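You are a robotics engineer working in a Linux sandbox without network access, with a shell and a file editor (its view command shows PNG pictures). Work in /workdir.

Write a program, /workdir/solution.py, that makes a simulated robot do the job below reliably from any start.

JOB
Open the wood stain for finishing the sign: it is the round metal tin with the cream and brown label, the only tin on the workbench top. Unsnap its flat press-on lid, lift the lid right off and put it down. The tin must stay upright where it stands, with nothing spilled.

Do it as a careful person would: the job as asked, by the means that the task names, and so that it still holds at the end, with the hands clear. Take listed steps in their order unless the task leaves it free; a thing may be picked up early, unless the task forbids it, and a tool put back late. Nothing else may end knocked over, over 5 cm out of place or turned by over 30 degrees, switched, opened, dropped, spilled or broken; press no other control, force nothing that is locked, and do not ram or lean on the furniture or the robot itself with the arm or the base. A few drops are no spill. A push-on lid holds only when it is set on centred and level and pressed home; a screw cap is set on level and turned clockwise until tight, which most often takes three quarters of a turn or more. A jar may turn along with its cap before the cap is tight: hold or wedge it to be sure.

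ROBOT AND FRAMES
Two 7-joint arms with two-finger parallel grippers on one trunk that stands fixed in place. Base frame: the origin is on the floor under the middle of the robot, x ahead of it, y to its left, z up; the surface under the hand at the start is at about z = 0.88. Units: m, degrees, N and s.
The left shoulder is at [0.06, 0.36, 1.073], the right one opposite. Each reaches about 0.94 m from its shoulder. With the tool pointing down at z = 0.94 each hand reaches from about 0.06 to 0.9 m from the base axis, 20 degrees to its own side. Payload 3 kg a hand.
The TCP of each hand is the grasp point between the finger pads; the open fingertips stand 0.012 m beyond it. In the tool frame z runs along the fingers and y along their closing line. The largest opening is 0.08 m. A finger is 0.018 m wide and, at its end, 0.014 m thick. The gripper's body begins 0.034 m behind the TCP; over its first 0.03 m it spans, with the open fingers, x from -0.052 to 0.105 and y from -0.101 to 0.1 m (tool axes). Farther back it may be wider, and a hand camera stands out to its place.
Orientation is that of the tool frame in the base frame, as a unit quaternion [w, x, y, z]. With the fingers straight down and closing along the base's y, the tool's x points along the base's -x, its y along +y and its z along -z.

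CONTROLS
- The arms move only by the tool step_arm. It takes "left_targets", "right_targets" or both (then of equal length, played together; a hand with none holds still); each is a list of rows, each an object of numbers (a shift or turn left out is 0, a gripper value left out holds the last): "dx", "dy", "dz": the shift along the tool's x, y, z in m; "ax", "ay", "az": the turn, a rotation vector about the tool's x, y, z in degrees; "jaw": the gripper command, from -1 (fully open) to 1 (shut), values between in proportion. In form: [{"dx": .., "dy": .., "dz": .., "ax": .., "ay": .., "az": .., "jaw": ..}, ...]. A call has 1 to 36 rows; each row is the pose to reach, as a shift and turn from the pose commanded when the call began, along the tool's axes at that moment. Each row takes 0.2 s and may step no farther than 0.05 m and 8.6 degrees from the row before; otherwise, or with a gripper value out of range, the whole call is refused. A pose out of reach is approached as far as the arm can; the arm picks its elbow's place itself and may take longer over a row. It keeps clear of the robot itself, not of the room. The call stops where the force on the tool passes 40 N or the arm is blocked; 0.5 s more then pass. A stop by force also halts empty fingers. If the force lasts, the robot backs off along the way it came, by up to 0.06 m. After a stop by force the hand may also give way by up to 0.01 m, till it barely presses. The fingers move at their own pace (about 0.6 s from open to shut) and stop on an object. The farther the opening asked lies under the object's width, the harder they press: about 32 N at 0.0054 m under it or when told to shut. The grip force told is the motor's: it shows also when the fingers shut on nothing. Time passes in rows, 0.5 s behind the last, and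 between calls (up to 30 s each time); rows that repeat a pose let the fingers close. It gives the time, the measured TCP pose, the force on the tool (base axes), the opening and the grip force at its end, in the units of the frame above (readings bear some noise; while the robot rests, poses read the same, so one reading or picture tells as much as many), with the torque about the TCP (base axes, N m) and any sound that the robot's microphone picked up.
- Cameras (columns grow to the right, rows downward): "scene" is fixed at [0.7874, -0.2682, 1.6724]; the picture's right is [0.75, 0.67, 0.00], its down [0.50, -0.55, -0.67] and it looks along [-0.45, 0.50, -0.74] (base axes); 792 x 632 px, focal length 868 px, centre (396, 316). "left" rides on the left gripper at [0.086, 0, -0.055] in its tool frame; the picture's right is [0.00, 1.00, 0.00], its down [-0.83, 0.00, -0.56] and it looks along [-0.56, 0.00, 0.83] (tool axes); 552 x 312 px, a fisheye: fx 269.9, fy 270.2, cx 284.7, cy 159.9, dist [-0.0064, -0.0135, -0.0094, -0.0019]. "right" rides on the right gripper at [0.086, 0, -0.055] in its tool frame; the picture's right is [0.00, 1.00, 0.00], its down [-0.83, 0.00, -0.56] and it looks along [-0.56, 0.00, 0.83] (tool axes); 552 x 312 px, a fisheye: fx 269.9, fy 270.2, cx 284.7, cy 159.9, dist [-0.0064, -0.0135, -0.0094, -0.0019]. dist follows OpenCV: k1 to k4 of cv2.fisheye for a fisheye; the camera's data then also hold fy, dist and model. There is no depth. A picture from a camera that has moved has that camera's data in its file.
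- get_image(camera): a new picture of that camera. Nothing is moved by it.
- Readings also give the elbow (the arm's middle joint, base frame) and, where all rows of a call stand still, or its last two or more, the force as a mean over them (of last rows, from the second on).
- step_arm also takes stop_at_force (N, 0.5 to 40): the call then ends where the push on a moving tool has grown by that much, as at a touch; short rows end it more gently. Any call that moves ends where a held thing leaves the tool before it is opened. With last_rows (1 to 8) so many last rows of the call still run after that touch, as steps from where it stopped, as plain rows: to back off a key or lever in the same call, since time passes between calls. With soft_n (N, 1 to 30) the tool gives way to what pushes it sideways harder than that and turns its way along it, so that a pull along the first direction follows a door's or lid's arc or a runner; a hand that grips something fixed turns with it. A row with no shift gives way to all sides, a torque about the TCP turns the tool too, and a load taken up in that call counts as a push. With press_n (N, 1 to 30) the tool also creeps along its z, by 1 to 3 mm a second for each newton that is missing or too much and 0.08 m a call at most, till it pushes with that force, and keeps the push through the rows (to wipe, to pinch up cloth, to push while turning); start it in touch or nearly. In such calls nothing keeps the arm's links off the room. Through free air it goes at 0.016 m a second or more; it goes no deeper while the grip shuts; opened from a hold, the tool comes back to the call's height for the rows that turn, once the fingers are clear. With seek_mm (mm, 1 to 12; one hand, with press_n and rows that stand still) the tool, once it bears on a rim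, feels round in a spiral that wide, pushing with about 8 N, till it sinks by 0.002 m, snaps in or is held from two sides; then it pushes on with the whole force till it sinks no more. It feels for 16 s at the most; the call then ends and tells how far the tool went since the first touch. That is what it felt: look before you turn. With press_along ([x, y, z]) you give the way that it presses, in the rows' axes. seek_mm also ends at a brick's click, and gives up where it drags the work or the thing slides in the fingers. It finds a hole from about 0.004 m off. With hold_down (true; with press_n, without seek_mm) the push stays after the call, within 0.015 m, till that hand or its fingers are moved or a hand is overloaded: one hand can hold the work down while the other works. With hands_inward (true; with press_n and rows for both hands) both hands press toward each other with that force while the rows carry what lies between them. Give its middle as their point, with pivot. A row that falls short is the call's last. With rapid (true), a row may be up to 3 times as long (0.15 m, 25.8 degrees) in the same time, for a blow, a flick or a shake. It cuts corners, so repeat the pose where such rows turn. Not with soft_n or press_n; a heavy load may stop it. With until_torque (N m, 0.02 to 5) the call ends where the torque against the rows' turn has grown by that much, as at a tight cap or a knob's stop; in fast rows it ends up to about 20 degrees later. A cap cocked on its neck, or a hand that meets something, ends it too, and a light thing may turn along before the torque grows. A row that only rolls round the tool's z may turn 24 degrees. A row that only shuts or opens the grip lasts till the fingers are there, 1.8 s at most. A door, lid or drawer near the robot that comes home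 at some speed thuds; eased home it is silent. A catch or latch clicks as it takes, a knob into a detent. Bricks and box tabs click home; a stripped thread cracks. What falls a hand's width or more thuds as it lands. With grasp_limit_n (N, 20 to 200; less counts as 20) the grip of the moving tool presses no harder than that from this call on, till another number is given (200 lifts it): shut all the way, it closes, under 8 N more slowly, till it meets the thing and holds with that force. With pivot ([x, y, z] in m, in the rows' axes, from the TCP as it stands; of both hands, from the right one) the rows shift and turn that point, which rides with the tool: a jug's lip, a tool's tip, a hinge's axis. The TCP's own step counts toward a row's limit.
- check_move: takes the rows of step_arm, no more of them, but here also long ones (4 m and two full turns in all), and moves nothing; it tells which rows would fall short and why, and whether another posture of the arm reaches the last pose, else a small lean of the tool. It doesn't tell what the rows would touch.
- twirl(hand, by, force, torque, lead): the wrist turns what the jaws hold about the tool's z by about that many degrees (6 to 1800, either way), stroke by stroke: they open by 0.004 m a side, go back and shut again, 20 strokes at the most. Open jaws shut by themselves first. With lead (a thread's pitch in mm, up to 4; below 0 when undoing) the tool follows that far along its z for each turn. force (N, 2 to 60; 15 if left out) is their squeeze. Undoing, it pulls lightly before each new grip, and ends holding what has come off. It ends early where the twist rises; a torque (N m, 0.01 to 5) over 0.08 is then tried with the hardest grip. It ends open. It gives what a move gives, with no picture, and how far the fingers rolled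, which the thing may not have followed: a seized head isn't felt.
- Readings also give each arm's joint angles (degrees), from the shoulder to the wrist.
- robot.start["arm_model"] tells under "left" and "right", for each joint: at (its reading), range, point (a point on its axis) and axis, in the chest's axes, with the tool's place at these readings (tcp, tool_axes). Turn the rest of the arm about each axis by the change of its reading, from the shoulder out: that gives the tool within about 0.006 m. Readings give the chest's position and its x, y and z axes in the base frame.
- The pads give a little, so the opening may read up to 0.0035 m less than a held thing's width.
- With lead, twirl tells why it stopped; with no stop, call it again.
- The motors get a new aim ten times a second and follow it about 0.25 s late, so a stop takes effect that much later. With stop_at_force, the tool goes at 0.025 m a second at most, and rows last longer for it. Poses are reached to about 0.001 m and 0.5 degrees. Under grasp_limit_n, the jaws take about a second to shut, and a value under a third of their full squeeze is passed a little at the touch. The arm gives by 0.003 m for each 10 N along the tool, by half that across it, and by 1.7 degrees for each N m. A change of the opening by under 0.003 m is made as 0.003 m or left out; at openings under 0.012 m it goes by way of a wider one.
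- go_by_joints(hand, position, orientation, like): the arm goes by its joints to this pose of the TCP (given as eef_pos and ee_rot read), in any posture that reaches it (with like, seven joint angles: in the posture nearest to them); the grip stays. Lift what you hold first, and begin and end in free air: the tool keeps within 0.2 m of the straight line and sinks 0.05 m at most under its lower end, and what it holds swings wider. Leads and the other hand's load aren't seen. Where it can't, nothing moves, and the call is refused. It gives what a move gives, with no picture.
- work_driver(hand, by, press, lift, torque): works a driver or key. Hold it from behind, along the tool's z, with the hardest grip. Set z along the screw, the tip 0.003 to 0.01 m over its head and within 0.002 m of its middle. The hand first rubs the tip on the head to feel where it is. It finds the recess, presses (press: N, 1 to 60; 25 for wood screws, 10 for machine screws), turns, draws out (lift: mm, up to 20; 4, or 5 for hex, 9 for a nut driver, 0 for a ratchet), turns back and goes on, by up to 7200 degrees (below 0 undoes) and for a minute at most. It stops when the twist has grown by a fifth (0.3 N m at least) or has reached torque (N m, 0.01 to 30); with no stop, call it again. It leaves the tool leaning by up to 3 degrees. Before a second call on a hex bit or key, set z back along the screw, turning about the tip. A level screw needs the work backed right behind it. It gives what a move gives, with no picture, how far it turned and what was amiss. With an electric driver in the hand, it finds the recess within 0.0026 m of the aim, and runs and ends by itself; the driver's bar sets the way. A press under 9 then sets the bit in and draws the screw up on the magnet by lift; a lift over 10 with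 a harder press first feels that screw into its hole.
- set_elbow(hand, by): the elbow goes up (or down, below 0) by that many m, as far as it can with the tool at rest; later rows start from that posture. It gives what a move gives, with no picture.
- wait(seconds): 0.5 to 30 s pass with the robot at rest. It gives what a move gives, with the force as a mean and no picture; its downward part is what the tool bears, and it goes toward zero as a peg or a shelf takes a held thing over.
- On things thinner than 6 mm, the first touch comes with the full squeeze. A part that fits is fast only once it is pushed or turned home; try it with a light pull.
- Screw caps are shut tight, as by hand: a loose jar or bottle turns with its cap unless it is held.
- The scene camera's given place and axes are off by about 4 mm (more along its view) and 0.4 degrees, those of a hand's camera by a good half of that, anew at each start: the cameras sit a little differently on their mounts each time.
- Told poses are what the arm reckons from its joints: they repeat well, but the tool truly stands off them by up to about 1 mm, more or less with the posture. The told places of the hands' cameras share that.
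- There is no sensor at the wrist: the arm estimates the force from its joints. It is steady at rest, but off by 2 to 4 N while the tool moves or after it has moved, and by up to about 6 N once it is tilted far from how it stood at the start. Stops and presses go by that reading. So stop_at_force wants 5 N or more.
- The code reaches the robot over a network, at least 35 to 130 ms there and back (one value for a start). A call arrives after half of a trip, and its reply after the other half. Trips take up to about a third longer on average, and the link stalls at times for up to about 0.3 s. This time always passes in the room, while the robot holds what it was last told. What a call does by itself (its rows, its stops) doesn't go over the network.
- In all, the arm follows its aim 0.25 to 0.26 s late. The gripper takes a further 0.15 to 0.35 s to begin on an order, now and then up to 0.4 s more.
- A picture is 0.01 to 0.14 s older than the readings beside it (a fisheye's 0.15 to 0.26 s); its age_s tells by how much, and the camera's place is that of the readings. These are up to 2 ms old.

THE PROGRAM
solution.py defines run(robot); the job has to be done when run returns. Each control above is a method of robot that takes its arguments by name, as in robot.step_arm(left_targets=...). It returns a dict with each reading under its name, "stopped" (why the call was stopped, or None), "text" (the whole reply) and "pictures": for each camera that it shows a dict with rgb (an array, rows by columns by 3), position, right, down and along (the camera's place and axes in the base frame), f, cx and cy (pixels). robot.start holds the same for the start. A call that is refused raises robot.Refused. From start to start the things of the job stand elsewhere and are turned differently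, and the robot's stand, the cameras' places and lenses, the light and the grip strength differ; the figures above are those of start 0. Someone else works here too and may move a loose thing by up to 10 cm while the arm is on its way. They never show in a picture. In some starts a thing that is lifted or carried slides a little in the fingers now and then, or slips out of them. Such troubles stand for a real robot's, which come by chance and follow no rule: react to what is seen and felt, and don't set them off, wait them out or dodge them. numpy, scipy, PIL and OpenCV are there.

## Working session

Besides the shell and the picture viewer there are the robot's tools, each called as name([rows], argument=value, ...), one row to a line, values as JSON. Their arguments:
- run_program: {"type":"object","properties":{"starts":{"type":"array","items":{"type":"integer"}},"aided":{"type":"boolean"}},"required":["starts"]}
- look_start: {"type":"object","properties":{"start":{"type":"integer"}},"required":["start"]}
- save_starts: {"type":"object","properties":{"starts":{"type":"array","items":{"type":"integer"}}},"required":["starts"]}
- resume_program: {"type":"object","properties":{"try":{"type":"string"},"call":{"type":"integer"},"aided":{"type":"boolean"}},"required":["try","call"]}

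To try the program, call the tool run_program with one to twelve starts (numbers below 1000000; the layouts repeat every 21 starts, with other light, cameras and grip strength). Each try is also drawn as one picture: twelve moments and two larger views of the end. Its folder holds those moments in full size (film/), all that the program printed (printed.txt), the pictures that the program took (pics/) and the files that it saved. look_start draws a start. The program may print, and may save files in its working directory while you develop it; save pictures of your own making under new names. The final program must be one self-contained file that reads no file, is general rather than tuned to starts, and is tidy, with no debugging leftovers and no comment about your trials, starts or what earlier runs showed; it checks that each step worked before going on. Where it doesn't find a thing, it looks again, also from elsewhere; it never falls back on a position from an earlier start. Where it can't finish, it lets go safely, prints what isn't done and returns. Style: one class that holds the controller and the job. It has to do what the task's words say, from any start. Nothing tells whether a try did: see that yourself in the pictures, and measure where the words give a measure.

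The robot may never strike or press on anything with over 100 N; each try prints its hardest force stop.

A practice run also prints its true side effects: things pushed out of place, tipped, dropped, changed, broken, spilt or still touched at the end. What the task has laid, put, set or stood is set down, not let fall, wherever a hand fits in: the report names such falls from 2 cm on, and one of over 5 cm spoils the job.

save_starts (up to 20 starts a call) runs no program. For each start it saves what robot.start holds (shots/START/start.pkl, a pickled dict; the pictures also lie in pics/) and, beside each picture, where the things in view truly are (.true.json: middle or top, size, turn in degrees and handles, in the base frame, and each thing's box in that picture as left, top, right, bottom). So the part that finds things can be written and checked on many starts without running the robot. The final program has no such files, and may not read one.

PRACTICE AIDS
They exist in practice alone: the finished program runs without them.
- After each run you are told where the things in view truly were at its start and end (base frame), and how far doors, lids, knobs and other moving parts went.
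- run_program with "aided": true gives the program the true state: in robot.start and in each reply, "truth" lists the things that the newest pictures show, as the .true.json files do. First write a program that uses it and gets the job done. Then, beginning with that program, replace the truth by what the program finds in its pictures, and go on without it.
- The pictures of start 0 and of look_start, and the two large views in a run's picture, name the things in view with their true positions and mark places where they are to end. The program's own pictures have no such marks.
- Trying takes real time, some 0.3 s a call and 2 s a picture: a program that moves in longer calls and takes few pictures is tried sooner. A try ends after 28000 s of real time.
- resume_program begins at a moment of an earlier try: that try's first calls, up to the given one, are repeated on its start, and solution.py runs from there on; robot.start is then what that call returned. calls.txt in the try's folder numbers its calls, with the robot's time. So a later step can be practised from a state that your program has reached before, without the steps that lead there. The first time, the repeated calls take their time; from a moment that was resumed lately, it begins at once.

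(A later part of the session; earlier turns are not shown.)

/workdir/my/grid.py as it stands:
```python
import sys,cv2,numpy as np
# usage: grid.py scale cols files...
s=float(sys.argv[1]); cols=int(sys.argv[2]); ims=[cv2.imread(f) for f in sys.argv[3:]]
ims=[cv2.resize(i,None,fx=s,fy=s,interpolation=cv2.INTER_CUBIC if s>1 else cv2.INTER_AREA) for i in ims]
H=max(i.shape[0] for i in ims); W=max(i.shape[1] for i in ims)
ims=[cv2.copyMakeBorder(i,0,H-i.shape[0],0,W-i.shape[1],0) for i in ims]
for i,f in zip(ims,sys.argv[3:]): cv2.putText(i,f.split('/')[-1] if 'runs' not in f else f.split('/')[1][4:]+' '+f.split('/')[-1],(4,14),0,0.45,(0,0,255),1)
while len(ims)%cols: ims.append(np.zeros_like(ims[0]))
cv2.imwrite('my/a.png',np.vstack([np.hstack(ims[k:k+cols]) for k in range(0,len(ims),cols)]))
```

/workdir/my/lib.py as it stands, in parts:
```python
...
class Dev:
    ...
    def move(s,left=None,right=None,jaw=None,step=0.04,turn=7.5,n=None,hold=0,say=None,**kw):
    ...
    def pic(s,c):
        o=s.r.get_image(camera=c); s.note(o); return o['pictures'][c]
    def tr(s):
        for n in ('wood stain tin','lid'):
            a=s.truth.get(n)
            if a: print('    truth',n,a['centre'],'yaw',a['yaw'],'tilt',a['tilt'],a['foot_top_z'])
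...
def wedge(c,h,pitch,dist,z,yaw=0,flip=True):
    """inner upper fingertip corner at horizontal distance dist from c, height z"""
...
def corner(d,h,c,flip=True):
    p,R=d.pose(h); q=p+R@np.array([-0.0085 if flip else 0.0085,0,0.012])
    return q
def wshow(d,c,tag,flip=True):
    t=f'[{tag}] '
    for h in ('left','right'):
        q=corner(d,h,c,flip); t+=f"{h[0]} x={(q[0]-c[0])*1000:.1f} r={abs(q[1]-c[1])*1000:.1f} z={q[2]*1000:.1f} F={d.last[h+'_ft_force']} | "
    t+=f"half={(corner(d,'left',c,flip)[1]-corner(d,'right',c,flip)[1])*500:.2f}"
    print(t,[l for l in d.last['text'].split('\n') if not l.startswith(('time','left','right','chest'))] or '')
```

```bash
cd /workdir && cat >> my/lib.py <<'EOF'
def wedge2(c,h,P,dist,z,yaw=0,flip=False,roll=0):
    p,R=wedge(c,h,P,dist,z,yaw,flip)
    s=1 if h=='left' else -1; b=np.radians(yaw)
    u=s*np.array([-np.sin(b),np.cos(b),0]); tip=np.array([c[0],c[1],z])+u*dist
    Q=Rot.from_rotvec(u*np.radians(roll)).as_matrix()
    return tip+Q@(p-tip), Q@R
def rel(d):
    a=d.truth['wood stain tin']; l=d.truth['lid']
    return f"tin {a['centre']} t{a['tilt']} lid rel {np.round((np.array(l['centre'])-a['centre'])*1000-[0,0,61])} tilt {l['tilt']}"
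EOF
cat > my/e12.py <<'EOF'
def run(robot):
    d=Dev(robot)
    P=55; FL=True; GAP=0.03
    c=np.array(d.truth['lid']['centre'])
    def both(dist,z,roll=0,**kw): return d.move(left=wedge2(c,'left',P,dist,z,0,FL,roll),right=wedge2(c,'right',P,dist,z,0,FL,roll),**kw)
    both(0.13,1.12,jaw=1-GAP/0.04); both(0.07,1.02); d.pic('left')
    c=np.array(d.truth['lid']['centre'])
    r0=np.sqrt(0.0515**2-(GAP/2)**2)
    both(r0+0.005,0.998,hold=2); wshow(d,c,f'free P={P}',FL)
    both(r0-0.0025,0.998,n=6,hold=2); wshow(d,c,'lid',FL)
    both(r0-0.0025,0.9965,hold=2); wshow(d,c,'seat',FL)
    r=r0-0.006; z=0.9973
    both(r,0.9965,n=2,hold=1); both(r,z,hold=1); wshow(d,c,'press',FL)
    for roll in (1,2,3,4,6,8):
        o=both(r,z,roll,hold=2); wshow(d,c,f'roll={roll}',FL); print('      T',d.last['left_ft_torque'],d.last['right_ft_torque'])
        if o['stopped'] or 'pop' in o['text']: break
    d.pic('left'); print('RES','pop' in o['text'],roll,rel(d))
EOF
cat my/lib.py my/e12.py > solution.py
cat > my/res.sh <<'EOF'
#!/bin/bash
n=$(ls runs | sort | tail -1 | cut -d_ -f1)
for d in $(ls -d runs/${n}_* | sort -V); do echo -n "$d: "; grep -h "${1:-RES}" $d/printed.txt; done
EOF
chmod +x my/res.sh
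```

```text
(no output)
```

run_program(starts=[0,2], aided=true)

```text
start 0: the program ran to its end; ended at 19 s after 15 calls; force stops 0; side effects: stain tin is still touched; stain tin/cap is still touched; picture: runs/014_start0/film.png
truly, at the start (base frame, m): wood stain tin middle [0.541, 0.048, 0.938], turned -9.0 degrees; lid middle [0.541, 0.048, 0.999], turned -9.0 degrees; pencil middle [0.57, -0.15, 0.884], turned -78.0 degrees; index card middle [0.63, -0.39, 0.881], turned -86.0 degrees; double-sided sign middle [0.683, 0.401, 0.886], turned -88.0 degrees; rubber stamp middle [0.77, -0.39, 0.919], turned -90.0 degrees; paint brush middle [0.72, 0.039, 0.888], turned -95.0 degrees
truly, at the end (base frame, m): wood stain tin middle [0.543, 0.048, 0.938], turned -10.0 degrees; lid middle [0.543, 0.048, 0.999], turned -10.0 degrees; pencil middle [0.57, -0.15, 0.884], turned -78.0 degrees; paint brush middle [0.72, 0.039, 0.888], turned -95.0 degrees; stirring rod middle [0.8, 0.039, 0.883], turned -85.0 degrees; double-sided sign middle [0.683, 0.401, 0.886], turned -88.0 degrees; paper cup middle [0.95, -0.021, 0.936], turned 0.0 degrees; glue bottle middle [0.98, 0.17, 0.967], turned -90.0 degrees
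[free P=55] l x=0.1 r=54.6 z=998.6 F=[-0.7, 0.8, 1.4] | r x=-0.7 r=54.4 z=997.8 F=[0.9, 0.8, 1.0] | half=54.47 
[lid] l x=0.1 r=49.4 z=998.6 F=[-2.2, 8.6, 1.6] | r x=0.8 r=49.4 z=997.6 F=[0.9, -5.6, -0.8] | half=49.38 
[seat] l x=0.1 r=49.1 z=997.6 F=[-3.7, 8.7, 3.7] | r x=0.6 r=49.4 z=997.4 F=[2.1, -5.8, 0.5] | half=49.22 
[press] l x=0.8 r=48.9 z=997.6 F=[-4.5, 15.6, 1.0] | r x=1.5 r=49.6 z=997.5 F=[1.9, -14.2, -0.5] | half=49.24 
[roll=1] l x=0.8 r=48.9 z=997.5 F=[-2.5, 17.1, 0.4] | r x=1.7 r=49.6 z=997.7 F=[0.3, -14.5, -0.2] | half=49.22 
      T [-0.03, -0.31, -0.01] [-0.19, -0.08, 0.13]
[roll=2] l x=1.1 r=48.9 z=997.7 F=[-2.9, 16.3, 1.0] | r x=1.8 r=49.6 z=998.1 F=[0.7, -16.1, -0.2] | half=49.22 
      T [0.02, -0.26, 0.07] [-0.13, 0.04, 0.24]
[roll=3] l x=1.1 r=48.9 z=997.8 F=[-3.4, 17.1, 0.7] | r x=1.6 r=49.4 z=998.3 F=[1.2, -14.7, 0.9] | half=49.12 
      T [0.01, -0.42, 0.09] [0.09, 0.02, 0.16]
[roll=4] l x=1.1 r=49.0 z=998.1 F=[-2.8, 16.9, 1.6] | r x=1.8 r=49.4 z=998.5 F=[-0.1, -16.3, 2.1] | half=49.18 
      T [0.08, -0.19, 0.04] [0.01, 0.05, 0.16]
[roll=6] l x=0.4 r=48.9 z=999.0 F=[-2.5, 14.7, 4.9] | r x=1.9 r=49.4 z=999.1 F=[-0.2, -13.4, 3.2] | half=49.16 
      T [0.16, -0.16, 0.25] [-0.26, 0.1, 0.18]
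[roll=8] l x=2.2 r=47.9 z=999.8 F=[0.4, 12.5, 3.8] | r x=1.1 r=49.1 z=999.5 F=[-1.2, -12.6, 4.6] | half=48.50 
      T [0.08, -0.18, 0.42] [-0.14, 0.09, 0.25]
RES False 8 tin [0.543, 0.048, 0.938] t0 lid rel [0. 0. 0.] tilt 0

start 2: the program ran to its end; ended at 12 s after 10 calls; force stops 0; side effects: stain tin is still touched; stain tin/cap is still touched; picture: runs/014_start2/film.png
truly, at the start (base frame, m): wood stain tin middle [0.527, 0.08, 0.938], turned 99.0 degrees; lid middle [0.527, 0.08, 0.999], turned 99.0 degrees; double-sided sign middle [0.683, 0.277, 0.886], turned -88.0 degrees; vice jaw middle [0.485, 0.62, 0.95], slid to -0.0 (shut 0.0, open 0.08); pencil middle [0.57, -0.2, 0.884], turned -78.0 degrees; vice screw bar middle [0.41, 0.62, 0.926], turned to -0.0 degrees (shut 0.0, open 200.0); paint brush middle [0.72, -0.085, 0.888], turned -95.0 degrees; stirring rod middle [0.8, -0.085, 0.883], turned -85.0 degrees
truly, at the end (base frame, m): wood stain tin middle [0.529, 0.08, 0.938], turned 99.0 degrees; lid middle [0.528, 0.079, 1.008], turned 101.0 degrees; double-sided sign middle [0.683, 0.277, 0.886], turned -88.0 degrees; paint brush middle [0.72, -0.085, 0.888], turned -95.0 degrees; stirring rod middle [0.8, -0.085, 0.883], turned -85.0 degrees
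truly, parts that move: vice jaw slides from 0 (shut) to 80 (open) mm: -0 at the start, -0 to -0 on the way, -0 at the end; vice screw bar turns from 0 (shut) to 200 (open) degrees: -0 at the start, -0 to -0 on the way, -0 at the end
[free P=55] l x=0.2 r=54.3 z=997.9 F=[-2.9, -0.8, 1.7] | r x=0.3 r=54.1 z=997.3 F=[-1.0, -1.0, 0.3] | half=54.21 
[lid] l x=0.5 r=49.6 z=998.0 F=[-3.4, 5.9, 3.0] | r x=0.3 r=49.3 z=997.8 F=[-2.4, -9.6, -0.2] | half=49.47 
[seat] l x=0.4 r=49.6 z=997.2 F=[-4.1, 6.3, 5.1] | r x=0.1 r=49.4 z=997.4 F=[-1.8, -7.4, 0.7] | half=49.52 
[press] l x=1.5 r=49.6 z=997.3 F=[-4.3, 13.7, 1.4] | r x=1.5 r=49.0 z=997.6 F=[-2.6, -14.8, -0.9] | half=49.28 
[roll=1] l x=1.7 r=46.3 z=999.8 F=[-1.6, 5.2, 5.0] | r x=-0.0 r=45.6 z=999.6 F=[-1.5, -7.1, 3.5] | half=45.91 ['heard: pop']
      T [0.26, 0.22, 0.43] [0.21, -0.1, 0.2]
RES True 1 tin [0.529, 0.08, 0.938] t0 lid rel [-1. -1.  9.] tilt 2
```

```bash
cd /workdir && cat > my/e13.py <<'EOF'
def run(robot):
    d=Dev(robot)
    P=50; FL=True
    c=np.array(d.truth['lid']['centre'])
    def both(dist,z,yaw=0,**kw): return d.move(left=wedge2(c,'left',P,dist,z,yaw,FL),right=wedge2(c,'right',P,dist,z,yaw,FL),**kw)
    both(0.13,1.12,jaw=1); both(0.07,1.02); d.pic('left')
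    c=np.array(d.truth['lid']['centre'])
    def meas(yaw):
        b=np.radians(yaw); u=np.array([-np.sin(b),np.cos(b),0])
        l=corner(d,'left',c,FL); r=corner(d,'right',c,FL)
        return (l-r)@u*500, l[2]*1000-990, r[2]*1000-990
    for yaw in range(-15,16,3):
        t=f'yaw {yaw:3d} '
        for z in (0.993,0.9955,0.9982,0.9995):
            both(0.055,z,yaw,hold=1); both(0.0497,z,yaw,n=3,hold=1)
            t+=' | %.2f (%.1f %.1f)'%meas(yaw)
            both(0.055,z,yaw)
        print(t)
    d.pic('left'); d.tr()
EOF
cat my/lib.py my/e13.py > solution.py
```

```text
(no output)
```

run_program(starts=[0], aided=true)

```text
start 0: the program ran to its end; ended at 142 s after 136 calls; force stops 0; side effects: none; picture: runs/015_start0/film.png
truly, at the start (base frame, m): wood stain tin middle [0.541, 0.048, 0.938], turned -9.0 degrees; lid middle [0.541, 0.048, 0.999], turned -9.0 degrees; pencil middle [0.57, -0.15, 0.884], turned -78.0 degrees; index card middle [0.63, -0.39, 0.881], turned -86.0 degrees; double-sided sign middle [0.683, 0.401, 0.886], turned -88.0 degrees; rubber stamp middle [0.77, -0.39, 0.919], turned -90.0 degrees; paint brush middle [0.72, 0.039, 0.888], turned -95.0 degrees
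truly, at the end (base frame, m): wood stain tin middle [0.546, 0.049, 0.938], turned 7.0 degrees; lid middle [0.546, 0.049, 0.999], turned 7.0 degrees; pencil middle [0.57, -0.15, 0.884], turned -78.0 degrees; paint brush middle [0.72, 0.039, 0.888], turned -95.0 degrees; stirring rod middle [0.8, 0.039, 0.883], turned -85.0 degrees; double-sided sign middle [0.683, 0.401, 0.886], turned -88.0 degrees; paper cup middle [0.95, -0.021, 0.936], turned 0.0 degrees
yaw -15  | 52.64 (3.5 2.4) | 52.51 (5.7 4.6) | 51.93 (8.8 7.7) | 51.71 (10.1 9.2)
yaw -12  | 52.67 (3.6 3.0) | 52.34 (6.2 5.4) | 51.87 (8.7 7.5) | 51.84 (9.9 9.4)
yaw  -9  | 52.89 (3.4 2.2) | 52.74 (5.6 5.3) | 52.09 (9.0 7.7) | 52.10 (9.5 9.1)
yaw  -6  | 52.56 (3.6 2.5) | 52.56 (5.6 4.8) | 51.70 (8.4 7.9) | 51.81 (9.8 8.8)
yaw  -3  | 52.52 (3.8 2.7) | 52.48 (6.0 5.8) | 51.73 (8.6 8.1) | 51.83 (10.1 9.4)
yaw   0  | 52.63 (3.2 2.7) | 52.63 (5.5 5.2) | 51.83 (8.8 7.9) | 51.93 (9.9 9.4)
yaw   3  | 52.72 (3.6 3.3) | 52.71 (5.7 5.5) | 52.15 (8.4 8.1) | 52.12 (9.5 9.6)
yaw   6  | 53.01 (3.2 3.2) | 52.85 (5.8 5.4) | 52.23 (9.1 8.1) | 52.12 (9.8 9.5)
yaw   9  | 53.12 (3.3 3.2) | 53.02 (5.1 5.4) | 52.36 (8.2 8.1) | 52.27 (9.5 9.5)
yaw  12  | 53.13 (3.2 3.2) | 53.03 (5.6 5.8) | 52.39 (8.1 8.1) | 52.32 (9.4 9.8)
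yaw  15  | 52.87 (2.9 2.9) | 52.85 (5.5 5.4) | 52.21 (7.9 7.9) | 52.09 (9.1 9.4)
    truth wood stain tin [0.546, 0.049, 0.938] yaw 7.0 tilt 0 [0.88, 0.997]
    truth lid [0.546, 0.049, 0.999] yaw 7.0 tilt 0 [0.998, 1.001]
```

```bash
cd /workdir && cat runs/014_start2/calls.txt | cut -c1-150 && cat > my/e14.py <<'EOF'
def run(robot):
    d=Dev(robot)
    P=55; FL=True; GAP=0.03
    d.pic('left')
    c=np.array(d.truth['wood stain tin']['centre'])
    def both(dist,z,roll=0,**kw): return d.move(left=wedge2(c,'left',P,dist,z,0,FL,roll),right=wedge2(c,'right',P,dist,z,0,FL,roll),**kw)
    r0=np.sqrt(0.0515**2-(GAP/2)**2)
    wshow(d,c,'start',FL); print(rel(d))
    both(0.0445,1.002,n=3,hold=1); wshow(d,c,'ease',FL); d.pic('left'); print(rel(d))
    both(0.0445,1.03,n=6,hold=1); wshow(d,c,'up',FL); d.pic('left'); print(rel(d))
    for r in (0.043,0.041,0.039,0.037,0.035):
        both(r,1.03,n=2,hold=2); wshow(d,c,f'sq {r}',FL); d.pic('left'); print(rel(d))
    both(0.0445,1.03,n=6,hold=1); d.pic('left'); print(rel(d))
    both(0.0445,1.003,n=6,hold=1)
    both(0.056,0.997,n=10,hold=1); wshow(d,c,'out',FL); d.pic('left'); print(rel(d))
    both(0.058,0.9988,hold=1)
    both(r0-0.005,0.9988,n=8,hold=1); wshow(d,c,'pinch',FL); d.pic('left'); print(rel(d))
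    both(r0-0.005,1.03,n=8,hold=1); wshow(d,c,'lift',FL); d.pic('left'); print(rel(d))
    robot.wait(seconds=10);  d.pic('left'); print(rel(d))
EOF
cat my/lib.py my/e14.py > solution.py
```

```text
1 3.3 s step_arm
2 4.5 s step_arm
3 4.6 s get_image
4 5.7 s step_arm
5 7.9 s step_arm
6 9.0 s step_arm
7 10.2 s step_arm
8 11.1 s step_arm
9 12.2 s step_arm
10 12.3 s get_image
```

resume_program(try="014_start2", call=10, aided=true)

```text
start 2: the program ran to its end; ended at 46 s after 27 calls; force stops 0; side effects: stain tin/cap is still touched; picture: runs/016_start2/film.png
truly, at the start (base frame, m): wood stain tin middle [0.527, 0.08, 0.938], turned 99.0 degrees; lid middle [0.527, 0.08, 0.999], turned 99.0 degrees; double-sided sign middle [0.683, 0.277, 0.886], turned -88.0 degrees; vice jaw middle [0.485, 0.62, 0.95], slid to -0.0 (shut 0.0, open 0.08); pencil middle [0.57, -0.2, 0.884], turned -78.0 degrees; vice screw bar middle [0.41, 0.62, 0.926], turned to -0.0 degrees (shut 0.0, open 200.0); paint brush middle [0.72, -0.085, 0.888], turned -95.0 degrees; stirring rod middle [0.8, -0.085, 0.883], turned -85.0 degrees
truly, at the end (base frame, m): wood stain tin middle [0.53, 0.08, 0.938], turned 100.0 degrees; lid middle [0.531, 0.086, 1.008], turned 99.0 degrees; double-sided sign middle [0.683, 0.277, 0.886], turned -88.0 degrees; paint brush middle [0.72, -0.085, 0.888], turned -95.0 degrees; stirring rod middle [0.8, -0.085, 0.883], turned -85.0 degrees
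truly, parts that move: vice jaw slides from 0 (shut) to 80 (open) mm: -0 at the start, -0 to -0 on the way, -0 at the end; vice screw bar turns from 0 (shut) to 200 (open) degrees: -0 at the start, -0 to -0 on the way, -0 at the end
[start] l x=-0.5 r=46.4 z=999.7 F=[-1.6, 5.3, 5.0] | r x=-1.9 r=45.8 z=999.8 F=[-1.4, -7.1, 3.6] | half=46.06 ['taken']
tin [0.529, 0.08, 0.938] t0 lid rel [-1. -1.  9.] tilt 2
[ease] l x=0.3 r=43.9 z=1001.7 F=[-2.5, 5.2, 4.8] | r x=-0.3 r=43.6 z=1001.1 F=[-2.1, -6.2, 2.5] | half=43.71 
tin [0.529, 0.08, 0.938] t0 lid rel [ 0. -2. 14.] tilt 3
[up] l x=-1.4 r=42.0 z=1027.7 F=[-2.7, -0.4, 1.0] | r x=0.1 r=42.2 z=1027.7 F=[-0.3, -0.2, -0.9] | half=42.10 
tin [0.529, 0.08, 0.938] t0 lid rel [ 0. -6. 39.] tilt 7
[sq 0.043] l x=-0.9 r=39.7 z=1027.6 F=[-2.7, -0.5, 1.8] | r x=-0.8 r=40.5 z=1027.8 F=[-0.8, -0.7, 0.2] | half=40.10 
tin [0.529, 0.08, 0.938] t0 lid rel [ 0. -5. 43.] tilt 5
[sq 0.041] l x=-1.0 r=38.2 z=1027.5 F=[-3.7, 0.3, 1.8] | r x=-0.2 r=38.3 z=1027.0 F=[0.0, -0.5, 0.9] | half=38.25 
tin [0.529, 0.08, 0.938] t0 lid rel [ 0. -3. 45.] tilt 2
[sq 0.039] l x=-1.1 r=36.4 z=1027.5 F=[-2.5, -0.2, 1.5] | r x=0.3 r=36.8 z=1027.2 F=[-0.4, -0.3, 0.4] | half=36.60 
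tin [0.529, 0.08, 0.938] t0 lid rel [ 0.  0. 45.] tilt 0
[sq 0.037] l x=-1.4 r=34.0 z=1027.7 F=[-2.8, -0.3, 2.2] | r x=-0.4 r=34.7 z=1027.2 F=[-0.2, 0.2, 0.4] | half=34.35 
tin [0.529, 0.08, 0.938] t0 lid rel [ 2.  2. 49.] tilt 4
[sq 0.035] l x=-1.5 r=32.9 z=1027.8 F=[-2.3, -0.2, 2.0] | r x=-0.1 r=33.0 z=1027.2 F=[-0.1, -0.7, 0.3] | half=32.95 
tin [0.529, 0.08, 0.938] t0 lid rel [ 0.  4. 50.] tilt 6
tin [0.529, 0.08, 0.938] t0 lid rel [ 1.  5. 40.] tilt 7
[out] l x=-1.3 r=53.3 z=994.3 F=[-1.2, -1.8, 3.1] | r x=0.1 r=54.1 z=994.8 F=[0.6, 1.1, -0.9] | half=53.70 
tin [0.529, 0.08, 0.938] t0 lid rel [ 2. 10.  2.] tilt 7
[pinch] l x=1.2 r=46.2 z=1000.6 F=[-1.8, 11.6, 9.0] | r x=1.3 r=48.4 z=996.1 F=[-1.6, -15.9, 0.7] | half=47.27 
tin [0.531, 0.081, 0.939] t1 lid rel [0. 7. 4.] tilt 17
[lift] l x=-1.2 r=41.5 z=1027.6 F=[-3.4, -2.2, 0.6] | r x=-0.4 r=42.0 z=1027.5 F=[-0.1, 1.2, 0.0] | half=41.75 
tin [0.53, 0.08, 0.938] t0 lid rel [1. 6. 9.] tilt 38
tin [0.53, 0.08, 0.938] t0 lid rel [1. 6. 9.] tilt 38
```

```bash
cd /workdir && cat > my/e15.py <<'EOF'
def run(robot):
    d=Dev(robot)
    P=55; FL=True; GAP=0.03
    c=np.array(d.truth['lid']['centre'])
    def both(dist,z,roll=0,**kw): return d.move(left=wedge2(c,'left',P,dist,z,0,FL,roll),right=wedge2(c,'right',P,dist,z,0,FL,roll),**kw)
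    def st(t): wshow(d,c,t,FL); d.pic('left'); print('       ',rel(d))
    both(0.13,1.12,jaw=1-GAP/0.04); both(0.07,1.02); d.pic('left')
    c=np.array(d.truth['lid']['centre'])
    r0=np.sqrt(0.0515**2-(GAP/2)**2)
    both(r0+0.005,0.998,hold=2)
    both(r0-0.0025,0.998,n=6,hold=2)
    both(r0-0.0025,0.9965,hold=2)
    r=r0-0.006; z=0.9973
    both(r,0.9965,n=2,hold=1); both(r,z,hold=1)
    for roll in (1,2,3):
        o=both(r,z,roll,hold=2)
        if o['stopped'] or 'pop' in o['text']: break
    st('pop')
    both(0.056,0.997,n=12,hold=1); st('out')
    both(0.058,0.9988,hold=1)
    both(r0-0.005,0.9988,n=8,hold=1); st('pinch')
    both(r0-0.005,1.03,n=8,hold=1); st('lift')
    robot.wait(seconds=10); st('wait')
    both(r0-0.005,1.06,n=1,hold=1); both(r0-0.005,1.03,n=1,hold=1); st('shake')
    both(r0-0.002,1.03,n=2,hold=5); st('weak')
    both(r0-0.001,1.03,n=2,hold=5); st('weak')
EOF
cat my/lib.py my/e15.py > solution.py
```

```text
(no output)
```

run_program(starts=[2], aided=true)

```text
start 2: the program ran to its end; ended at 40 s after 28 calls; force stops 0; side effects: none; picture: runs/017_start2/film.png
truly, at the start (base frame, m): wood stain tin middle [0.527, 0.08, 0.938], turned 99.0 degrees; lid middle [0.527, 0.08, 0.999], turned 99.0 degrees; double-sided sign middle [0.683, 0.277, 0.886], turned -88.0 degrees; vice jaw middle [0.485, 0.62, 0.95], slid to -0.0 (shut 0.0, open 0.08); pencil middle [0.57, -0.2, 0.884], turned -78.0 degrees; vice screw bar middle [0.41, 0.62, 0.926], turned to -0.0 degrees (shut 0.0, open 200.0); paint brush middle [0.72, -0.085, 0.888], turned -95.0 degrees; stirring rod middle [0.8, -0.085, 0.883], turned -85.0 degrees
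truly, at the end (base frame, m): wood stain tin middle [0.529, 0.08, 0.938], turned 100.0 degrees; lid middle [0.524, 0.086, 0.999], turned 105.0 degrees; double-sided sign middle [0.683, 0.277, 0.886], turned -88.0 degrees; paint brush middle [0.72, -0.085, 0.888], turned -95.0 degrees; stirring rod middle [0.8, -0.085, 0.883], turned -85.0 degrees
truly, parts that move: vice jaw slides from 0 (shut) to 80 (open) mm: -0 at the start, -0 to -0 on the way, -0 at the end; vice screw bar turns from 0 (shut) to 200 (open) degrees: -0 at the start, -0 to -0 on the way, -0 at the end
[pop] l x=1.9 r=45.4 z=1000.6 F=[-2.5, 4.0, 7.1] | r x=0.7 r=45.3 z=1000.9 F=[-1.5, -5.8, 5.6] | half=45.36 
        tin [0.529, 0.08, 0.938] t0 lid rel [-1.  3. 11.] tilt 9
[out] l x=0.3 r=56.1 z=996.8 F=[-2.1, -2.2, 1.1] | r x=-0.2 r=55.8 z=997.0 F=[-0.5, 0.3, -0.7] | half=56.00 
        tin [0.529, 0.08, 0.938] t0 lid rel [-1.  5.  0.] tilt 0
[pinch] l x=1.7 r=49.2 z=999.3 F=[-2.4, 11.0, 3.4] | r x=1.6 r=49.4 z=999.1 F=[-0.6, -12.4, 0.3] | half=49.26 
        tin [0.529, 0.08, 0.938] t0 lid rel [0. 0. 0.] tilt 0
[lift] l x=0.0 r=44.5 z=1030.2 F=[-3.2, -2.4, 1.4] | r x=-0.3 r=44.1 z=1030.2 F=[-0.8, -0.3, -0.8] | half=44.35 
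        tin [0.529, 0.08, 0.938] t0 lid rel [ 0.  0. 14.] tilt 40
[wait] l x=0.0 r=44.5 z=1030.2 F=[-3.2, -2.4, 1.4] | r x=-0.3 r=44.1 z=1030.2 F=[-0.8, -0.3, -0.8] | half=44.35 ['taken']
        tin [0.529, 0.08, 0.938] t0 lid rel [ 0.  0. 14.] tilt 40
[shake] l x=0.0 r=44.5 z=1030.2 F=[-3.3, -0.7, 1.4] | r x=0.2 r=44.3 z=1029.9 F=[-0.2, -0.3, 0.1] | half=44.45 
        tin [0.529, 0.08, 0.938] t0 lid rel [-5.  6.  0.] tilt 0
[weak] l x=0.1 r=47.3 z=1030.1 F=[-3.1, -2.1, 3.1] | r x=-0.3 r=47.4 z=1030.1 F=[0.5, 0.6, 0.1] | half=47.40 
        tin [0.529, 0.08, 0.938] t0 lid rel [-5.  6.  0.] tilt 0
[weak] l x=0.3 r=48.3 z=1030.2 F=[-3.0, -2.5, 1.7] | r x=-0.3 r=48.2 z=1030.0 F=[0.4, 1.1, 0.0] | half=48.30 
        tin [0.529, 0.08, 0.938] t0 lid rel [-5.  6.  0.] tilt 0
```

```bash
cd /workdir && ls runs/017_start2/pics runs/017_start2/film && cat runs/017_start2/calls.txt | tr '\n' ';' && python3 my/grid.py 1 2 $(ls runs/017_start2/pics/*left.png | sed -n '2,6p')
```

```text
runs/017_start2/film:
00_0s.png
01_6s.png
02_6s.png
03_11s.png
04_18s.png
05_18s.png
06_23s.png
07_23s.png
08_34s.png
09_40s.png
10_40s.png
11_40s.png

runs/017_start2/pics:
000_left.json
000_left.png
000_right.json
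000_right.png
000_scene.json
000_scene.png
003_left.json
003_left.png
014_left.json
014_left.png
017_left.json
017_left.png
020_left.json
020_left.png
023_left.json
023_left.png
026_left.json
026_left.png
029_left.json
029_left.png
031_left.json
031_left.png
034_left.json
034_left.png
1 3.3 s step_arm;2 4.5 s step_arm;3 4.6 s get_image;4 5.7 s step_arm;5 7.9 s step_arm;6 9.0 s step_arm;7 10.2 s step_arm;8 11.1 s step_arm;9 12.3 s step_arm;10 13.4 s step_arm;11 14.5 s step_arm;12 14.6 s get_image;13 17.7 s step_arm;14 17.8 s get_image;15 18.7 s step_arm;16 21.1 s step_arm;17 21.1 s get_image;18 23.4 s step_arm;19 23.5 s get_image;20 34.0 s wait;21 34.1 s get_image;22 35.0 s step_arm;23 36.0 s step_arm;24 36.0 s get_image;25 38.0 s step_arm;26 38.0 s get_image;27 40.0 s step_arm;28 40.0 s get_image;
```

View /workdir/my/a.png

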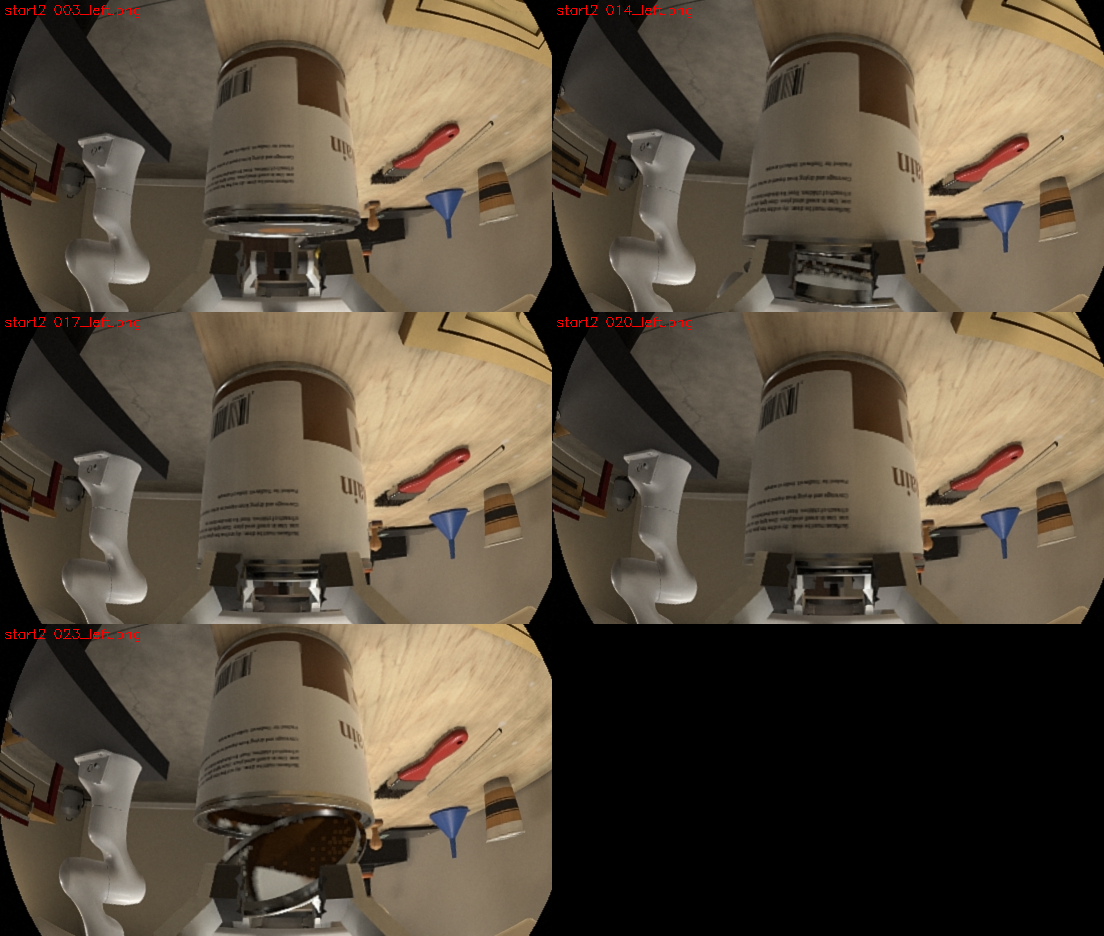

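```bash
cd /workdir && cat > my/e16.py <<'EOF'
def run(robot):
    d=Dev(robot)
    P=55; FL=True; GAP=0.03
    c=np.array([0.527,0.08,0.999])
    r0=np.sqrt(0.0515**2-(GAP/2)**2)
    for h in ('left','right'): d.cmd[h]=wedge2(c,h,P,r0-0.005,0.9988,0,FL,0)
    def both(dist,z,roll=0,**kw): return d.move(left=wedge2(c,'left',P,dist,z,0,FL,roll),right=wedge2(c,'right',P,dist,z,0,FL,roll),**kw)
    def st(t): wshow(d,c,t,FL); d.pic('left'); print('       ',rel(d))
    for z in np.arange(0.9998,1.011,0.001):
        both(r0-0.005,z,hold=1); st(f'{z:.4f}')
EOF
cat my/lib.py my/e16.py > solution.py
```

```text
(no output)
```

resume_program(try="017_start2", call=17, aided=true)

```text
start 2: the program ran to its end; ended at 33 s after 24 calls; force stops 0; side effects: stain tin/cap is still touched; picture: runs/018_start2/film.png
truly, at the start (base frame, m): wood stain tin middle [0.527, 0.08, 0.938], turned 99.0 degrees; lid middle [0.527, 0.08, 0.999], turned 99.0 degrees; double-sided sign middle [0.683, 0.277, 0.886], turned -88.0 degrees; vice jaw middle [0.485, 0.62, 0.95], slid to -0.0 (shut 0.0, open 0.08); pencil middle [0.57, -0.2, 0.884], turned -78.0 degrees; vice screw bar middle [0.41, 0.62, 0.926], turned to -0.0 degrees (shut 0.0, open 200.0); paint brush middle [0.72, -0.085, 0.888], turned -95.0 degrees; stirring rod middle [0.8, -0.085, 0.883], turned -85.0 degrees
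truly, at the end (base frame, m): wood stain tin middle [0.529, 0.08, 0.938], turned 100.0 degrees; lid middle [0.527, 0.083, 1.009], turned 102.0 degrees; double-sided sign middle [0.683, 0.277, 0.886], turned -88.0 degrees; paint brush middle [0.72, -0.085, 0.888], turned -95.0 degrees; stirring rod middle [0.8, -0.085, 0.883], turned -85.0 degrees
truly, parts that move: vice jaw slides from 0 (shut) to 80 (open) mm: -0 at the start, -0 to -0 on the way, -0 at the end; vice screw bar turns from 0 (shut) to 200 (open) degrees: -0 at the start, -0 to -0 on the way, -0 at the end
[0.9998] l x=1.4 r=49.6 z=999.7 F=[-1.6, 11.5, 3.3] | r x=1.8 r=49.2 z=999.7 F=[-1.4, -12.1, 0.1] | half=49.36 
        tin [0.529, 0.08, 0.938] t0 lid rel [0. 0. 0.] tilt 0
[1.0008] l x=1.0 r=44.5 z=1001.1 F=[-2.6, -1.6, 3.2] | r x=-0.3 r=44.3 z=1001.4 F=[0.2, -0.4, 0.2] | half=44.40 
        tin [0.529, 0.08, 0.938] t0 lid rel [-2.  3.  7.] tilt 13
[1.0018] l x=0.3 r=43.6 z=1001.9 F=[-1.5, -1.6, 1.8] | r x=-0.1 r=44.4 z=1002.0 F=[-0.3, -0.4, -1.1] | half=44.05 
        tin [0.529, 0.08, 0.938] t0 lid rel [-2.  3.  7.] tilt 15
[1.0028] l x=0.3 r=43.7 z=1003.0 F=[-2.6, -1.4, 2.2] | r x=0.2 r=44.5 z=1003.2 F=[-0.1, -0.6, -1.4] | half=44.15 
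        tin [0.529, 0.08, 0.938] t0 lid rel [-2.  3.  8.] tilt 15
[1.0038] l x=0.2 r=43.8 z=1004.1 F=[-2.6, -1.5, 1.8] | r x=-0.1 r=44.6 z=1004.1 F=[0.4, -0.6, -1.4] | half=44.25 
        tin [0.529, 0.08, 0.938] t0 lid rel [-2.  3.  8.] tilt 16
[1.0048] l x=0.2 r=43.9 z=1005.1 F=[-2.7, -1.7, 2.5] | r x=0.1 r=44.4 z=1005.0 F=[-0.2, -0.3, -1.5] | half=44.20 
        tin [0.529, 0.08, 0.938] t0 lid rel [-2.  3.  8.] tilt 17
[1.0058] l x=0.3 r=43.8 z=1006.0 F=[-2.5, -1.7, 2.1] | r x=-0.0 r=44.3 z=1006.2 F=[0.0, -0.2, -1.3] | half=44.10 
        tin [0.529, 0.08, 0.938] t0 lid rel [-2.  3.  9.] tilt 18
[1.0068] l x=0.5 r=43.8 z=1007.1 F=[-2.9, -2.3, 1.7] | r x=-0.0 r=44.4 z=1007.3 F=[0.3, -0.1, -1.5] | half=44.15 
        tin [0.529, 0.08, 0.938] t0 lid rel [-2.  3.  8.] tilt 23
[1.0078] l x=0.4 r=44.1 z=1008.2 F=[-2.7, -1.3, 0.8] | r x=0.1 r=44.6 z=1008.4 F=[0.0, -0.1, -1.5] | half=44.40 
        tin [0.529, 0.08, 0.938] t0 lid rel [-2.  3.  9.] tilt 24
[1.0088] l x=0.8 r=43.8 z=1009.1 F=[-2.7, -1.4, 1.3] | r x=0.2 r=44.7 z=1008.4 F=[0.0, -0.2, -1.8] | half=44.30 
        tin [0.529, 0.08, 0.938] t0 lid rel [-2.  3.  9.] tilt 25
[1.0098] l x=0.4 r=43.8 z=1010.3 F=[-2.6, -1.1, 0.9] | r x=-0.2 r=44.6 z=1009.5 F=[-0.4, -0.3, -1.7] | half=44.25 
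        tin [0.529, 0.08, 0.938] t0 lid rel [-2.  3.  9.] tilt 26
[1.0108] l x=0.7 r=44.2 z=1011.2 F=[-1.6, -1.2, 0.4] | r x=-0.1 r=43.4 z=1010.6 F=[0.0, 0.1, -0.9] | half=43.85 
        tin [0.529, 0.08, 0.938] t0 lid rel [-2.  3. 10.] tilt 27
```

```bash
cd /workdir && cat my/e5.py && cat runs/007_start0/printed.txt | cut -c1-220 | head -30; cat my/e6.py; cut -c1-220 runs/008_start0/printed.txt | head -40
```

```text
def run(robot):
    d=Dev(robot); d.tr()
    c=np.array(d.truth['lid']['centre'])
    def both(P,dist,z,**kw): return d.move(left=side(c,'left',P,dist,z),right=side(c,'right',P,dist,z),**kw)
    both(0,0.13,1.12,jaw=0.25)
    both(0,0.07,1.02)
    both(0,0.06,1.0065,hold=2); d.short('free')
    both(0,0.036,1.0065,n=12,hold=2); d.short('lid')
    both(0,0.036,1.004,hold=2); d.short('down')
    both(0,0.036,1.002,hold=2); d.short('down')
    both(0,0.036,1.0065,hold=2); d.short('back')
    both(0,0.036,1.0165); d.short('fast up')
    robot.wait(seconds=0.5)
    d.pic('left'); d.tr();d.short('after')
    truth wood stain tin [0.541, 0.048, 0.938] yaw -9.0 tilt 0 [0.88, 0.997]
    truth lid [0.541, 0.048, 0.999] yaw -9.0 tilt 0 [0.998, 1.001]
[free] l p=[0.541  0.1199 1.0065] e=[ 0.  -0.1  0. ] F=[-3.3  2.   0.2] g=0.0306 | r p=[ 0.5403 -0.0241  1.0062] e=[-0.7 -0.1 -0.3] F=[-0.1 -1.2  3.3] g=0.0302 |  
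[lid] l p=[0.5435 0.1087 1.0059] e=[ 2.5 12.7 -0.6] F=[-5.9 27.4  0.5] g=0.0319 | r p=[ 0.5441 -0.0125  1.0056] e=[  3.1 -12.5  -0.9] F=[ -0.1 -24.    1.4] g=0.0317 |  
[down] l p=[0.5436 0.1087 1.0058] e=[ 2.6 12.7  1.8] F=[-7.8 28.6  8.1] g=0.0325 | r p=[ 0.5441 -0.0124  1.0055] e=[  3.1 -12.4   1.5] F=[ -0.3 -26.4   8.2] g=0.0319 |  
[down] l p=[0.5435 0.1087 1.0058] e=[ 2.5 12.7  3.8] F=[-7.2 30.3 13. ] g=0.0323 | r p=[ 0.5442 -0.0124  1.0055] e=[  3.2 -12.4   3.5] F=[ -1.  -27.2  13. ] g=0.0319 |  
[back] l p=[0.5434 0.1087 1.0059] e=[ 2.4 12.7 -0.6] F=[-6.  29.1  0.6] g=0.0321 | r p=[ 0.5441 -0.0124  1.0056] e=[  3.1 -12.4  -0.9] F=[  0.  -25.3   2. ] g=0.0319 |  
[fast up] l p=[0.5411 0.0949 1.0168] e=[ 0.1 -1.1  0.3] F=[-3.5  3.3 -0.6] g=0.0306 | r p=[0.5409 0.0013 1.0161] e=[-0.1  1.3 -0.4] F=[-0.5  1.   1.1] g=0.0302 |  
    truth wood stain tin [0.544, 0.05, 0.938] yaw -11.0 tilt 0 [0.88, 0.997]
    truth lid [0.544, 0.05, 0.999] yaw -11.0 tilt 0 [0.998, 1.001]
[after] l p=[0.5411 0.0949 1.0168] e=[ 0.1 -1.1  0.3] F=[-3.5  3.3 -0.6] g=0.0306 | r p=[0.5409 0.0013 1.0161] e=[-0.1  1.3 -0.4] F=[-0.5  1.   1.1] g=0.0302 |  ['taken']
def run(robot):
    d=Dev(robot); d.tr()
    c=np.array(d.truth['lid']['centre'])
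    R=frame([0,0,-1],[-1,0,0])
    def go(dx,dy,z,**kw): return d.move(right=(np.array([c[0]+dx,c[1]+dy,z]),R),**kw)
    def sh(t):
        L=d.last; p=np.array(L['right_eef_pos']); print(t,p,np.round((p-d.cmd['right'][0])*1000,1),L['right_ft_force'],L['right_ft_torque'],[l for l in L['text'].split('\n') if not l.startswith(('time','left','right','chest'))])
    go(0,0,1.1,jaw=1.0); go(0,0,1.02,hold=2); sh('free')
    go(0,0.004,1.02,hold=2); sh('free +y');go(0,0.0,1.02,hold=2); sh('free -y')
    go(0,0,1.006,n=7,hold=2); sh('press')
    for y in (0.002,0.004,0.006,0.008,0.01,0.015,0.02):
        go(0,y,1.006); sh(f'y={y}')
        d.note(robot.wait(seconds=2)); sh('   wait')
    d.pic('scene'); d.tr()
    go(0,0.0,1.006); sh(f'fast back')
    d.pic('scene'); d.tr()
    go(0,0,1.05)
    # support of the fingertip at several pitches
    for P in (90,75,60,45,30,15):
        c=np.array(d.truth['lid']['centre'])
        d.move(right=side(c,'right',P,0.0,1.025),hold=2); sh('  free')
        d.move(right=side(c,'right',P,0.0,1.001+0.0085*np.cos(np.radians(P))-0.004),n=8,hold=2); sh(f'P={P}')
        d.move(right=side(c,'right',P,0.0,1.025))
    d.pic('scene'); d.tr()
    truth wood stain tin [0.541, 0.048, 0.938] yaw -9.0 tilt 0 [0.88, 0.997]
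    truth lid [0.541, 0.048, 0.999] yaw -9.0 tilt 0 [0.998, 1.001]
free [0.5406 0.0482 1.0197] [-0.4  0.2 -0.3] [0.1, -0.7, -1.3] [0.05, -0.04, 0.01] []
free +y [0.5407 0.0518 1.0201] [-0.3 -0.2  0.1] [0.0, -0.3, -1.8] [-0.13, -0.15, -0.02] []
free -y [0.5403 0.0482 1.0198] [-0.7  0.2 -0.2] [1.0, 2.0, -1.8] [-0.4, 0.02, 0.03] []
press [0.541 0.048 1.013] [0. 0. 7.] [-1.7, -2.7, 11.0] [-0.14, -0.01, 0.08] []
y=0.002 [0.5412 0.0485 1.013 ] [ 0.2 -1.5  7. ] [-1.3, -7.3, 12.1] [-0.08, -0.01, 0.09] []
   wait [0.5411 0.0484 1.0129] [ 0.1 -1.6  6.9] [-0.9, -6.9, 11.7] [-0.07, 0.0, 0.08] []
y=0.004 [0.5416 0.0503 1.0131] [ 0.6 -1.7  7.1] [-1.6, -7.3, 11.3] [-0.14, -0.15, 0.02] []
   wait [0.5416 0.0504 1.0131] [ 0.6 -1.6  7.1] [-1.5, -6.9, 11.1] [-0.14, -0.14, 0.02] []
y=0.006 [0.5421 0.0527 1.0134] [ 1.1 -1.3  7.4] [-1.0, -7.0, 10.9] [-0.03, -0.08, 0.02] []
   wait [0.542  0.0528 1.0133] [ 1.  -1.2  7.3] [-0.1, -7.4, 11.0] [-0.02, -0.08, 0.03] []
y=0.008 [0.5423 0.0541 1.0128] [ 1.3 -1.9  6.8] [-0.5, -8.0, 10.1] [-0.04, -0.04, 0.06] []
   wait [0.5423 0.0541 1.0128] [ 1.3 -1.9  6.8] [-0.5, -7.7, 9.8] [-0.04, -0.02, 0.05] []
y=0.01 [0.5422 0.0563 1.0132] [ 1.2 -1.7  7.2] [-2.3, -6.5, 9.8] [-0.2, -0.09, -0.01] []
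   wait [0.5422 0.0563 1.0131] [ 1.2 -1.7  7.1] [-1.7, -6.0, 9.5] [-0.18, -0.08, 0.0] []
y=0.015 [0.5421 0.0614 1.0131] [ 1.1 -1.6  7.1] [-1.2, -6.4, 12.1] [-0.24, -0.16, 0.04] []
   wait [0.542  0.0614 1.0131] [ 1.  -1.6  7.1] [-0.8, -5.6, 12.4] [-0.23, -0.15, 0.02] []
y=0.02 [0.5424 0.0661 1.0129] [ 1.4 -1.9  6.9] [-0.7, -8.0, 13.3] [-0.06, 0.28, -0.03] []
   wait [0.5423 0.0664 1.0128] [ 1.3 -1.6  6.8] [0.5, -7.5, 10.1] [-0.05, 0.14, -0.01] []
    truth wood stain tin [0.543, 0.063, 0.939] yaw -10.0 tilt 0 [0.88, 0.997]
    truth lid [0.543, 0.063, 0.999] yaw -10.0 tilt 0 [0.998, 1.001]
fast back [0.54   0.0517 1.013 ] [-1.   3.7  7. ] [1.1, 7.1, 8.2] [0.02, 0.11, 0.06] []
    truth wood stain tin [0.541, 0.05, 0.938] yaw -9.0 tilt 0 [0.88, 0.997]
    truth lid [0.541, 0.05, 0.999] yaw -9.0 tilt 0 [0.998, 1.001]
  free [0.5402 0.0493 1.0369] [ 0.2  0.3 -0.1] [0.3, 0.3, -2.4] [-0.28, -0.02, -0.06] []
P=90 [0.5397 0.0488 1.013 ] [-0.3 -0.2  4. ] [-1.3, -2.4, 9.8] [-0.11, 0.0, 0.03] []
  free [0.5396 0.046  1.0365] [-0.4  0.1 -0.1] [0.6, 0.5, -1.2] [-0.06, 0.07, 0.06] []
P=75 [0.5397 0.0462 1.0148] [-0.3  0.3  4. ] [-1.3, 0.4, 9.1] [-0.27, 0.04, 0.08] []
  free [0.5399 0.0433 1.0359] [-0.1  0.3  0.5] [1.3, 1.0, -2.0] [0.02, 0.04, 0.07] []
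P=60 [0.5402 0.0427 1.016 ] [ 0.2 -0.3  4.4] [1.2, 0.7, 8.0] [-0.19, 0.06, 0.23] []
  free [0.5403 0.0401 1.0335] [ 0.3 -0.4  0. ] [1.6, 0.4, 1.4] [-0.07, 0.1, 0.33] []
P=45 [0.54   0.0408 1.0153] [0.  0.3 3.8] [-1.5, -1.2, 10.5] [0.03, -0.08, 0.28] []
  free [0.5399 0.038  1.0309] [-0.1 -0.6 -0.1] [0.0, 2.9, 0.0] [0.09, -0.1, 0.17] []
P=30 [0.5401 0.0386 1.0145] [ 0.1 -0.   4.1] [0.4, 0.5, 11.3] [-0.03, 0.02, 0.33] []
  free [0.5395 0.0369 1.0277] [-0.5 -0.5 -0.4] [0.2, 0.8, 1.9] [-0.01, -0.09, 0.27] []
P=15 [0.5402 0.0373 1.0123] [ 0.2 -0.1  4. ] [-0.2, -0.1, 8.9] [0.12, 0.01, 0.26] []
    truth wood stain tin [0.54, 0.049, 0.938] yaw -9.0 tilt 0 [0.88, 0.997]
    truth lid [0.54, 0.049, 0.999] yaw -9.0 tilt 0 [0.998, 1.001]
```

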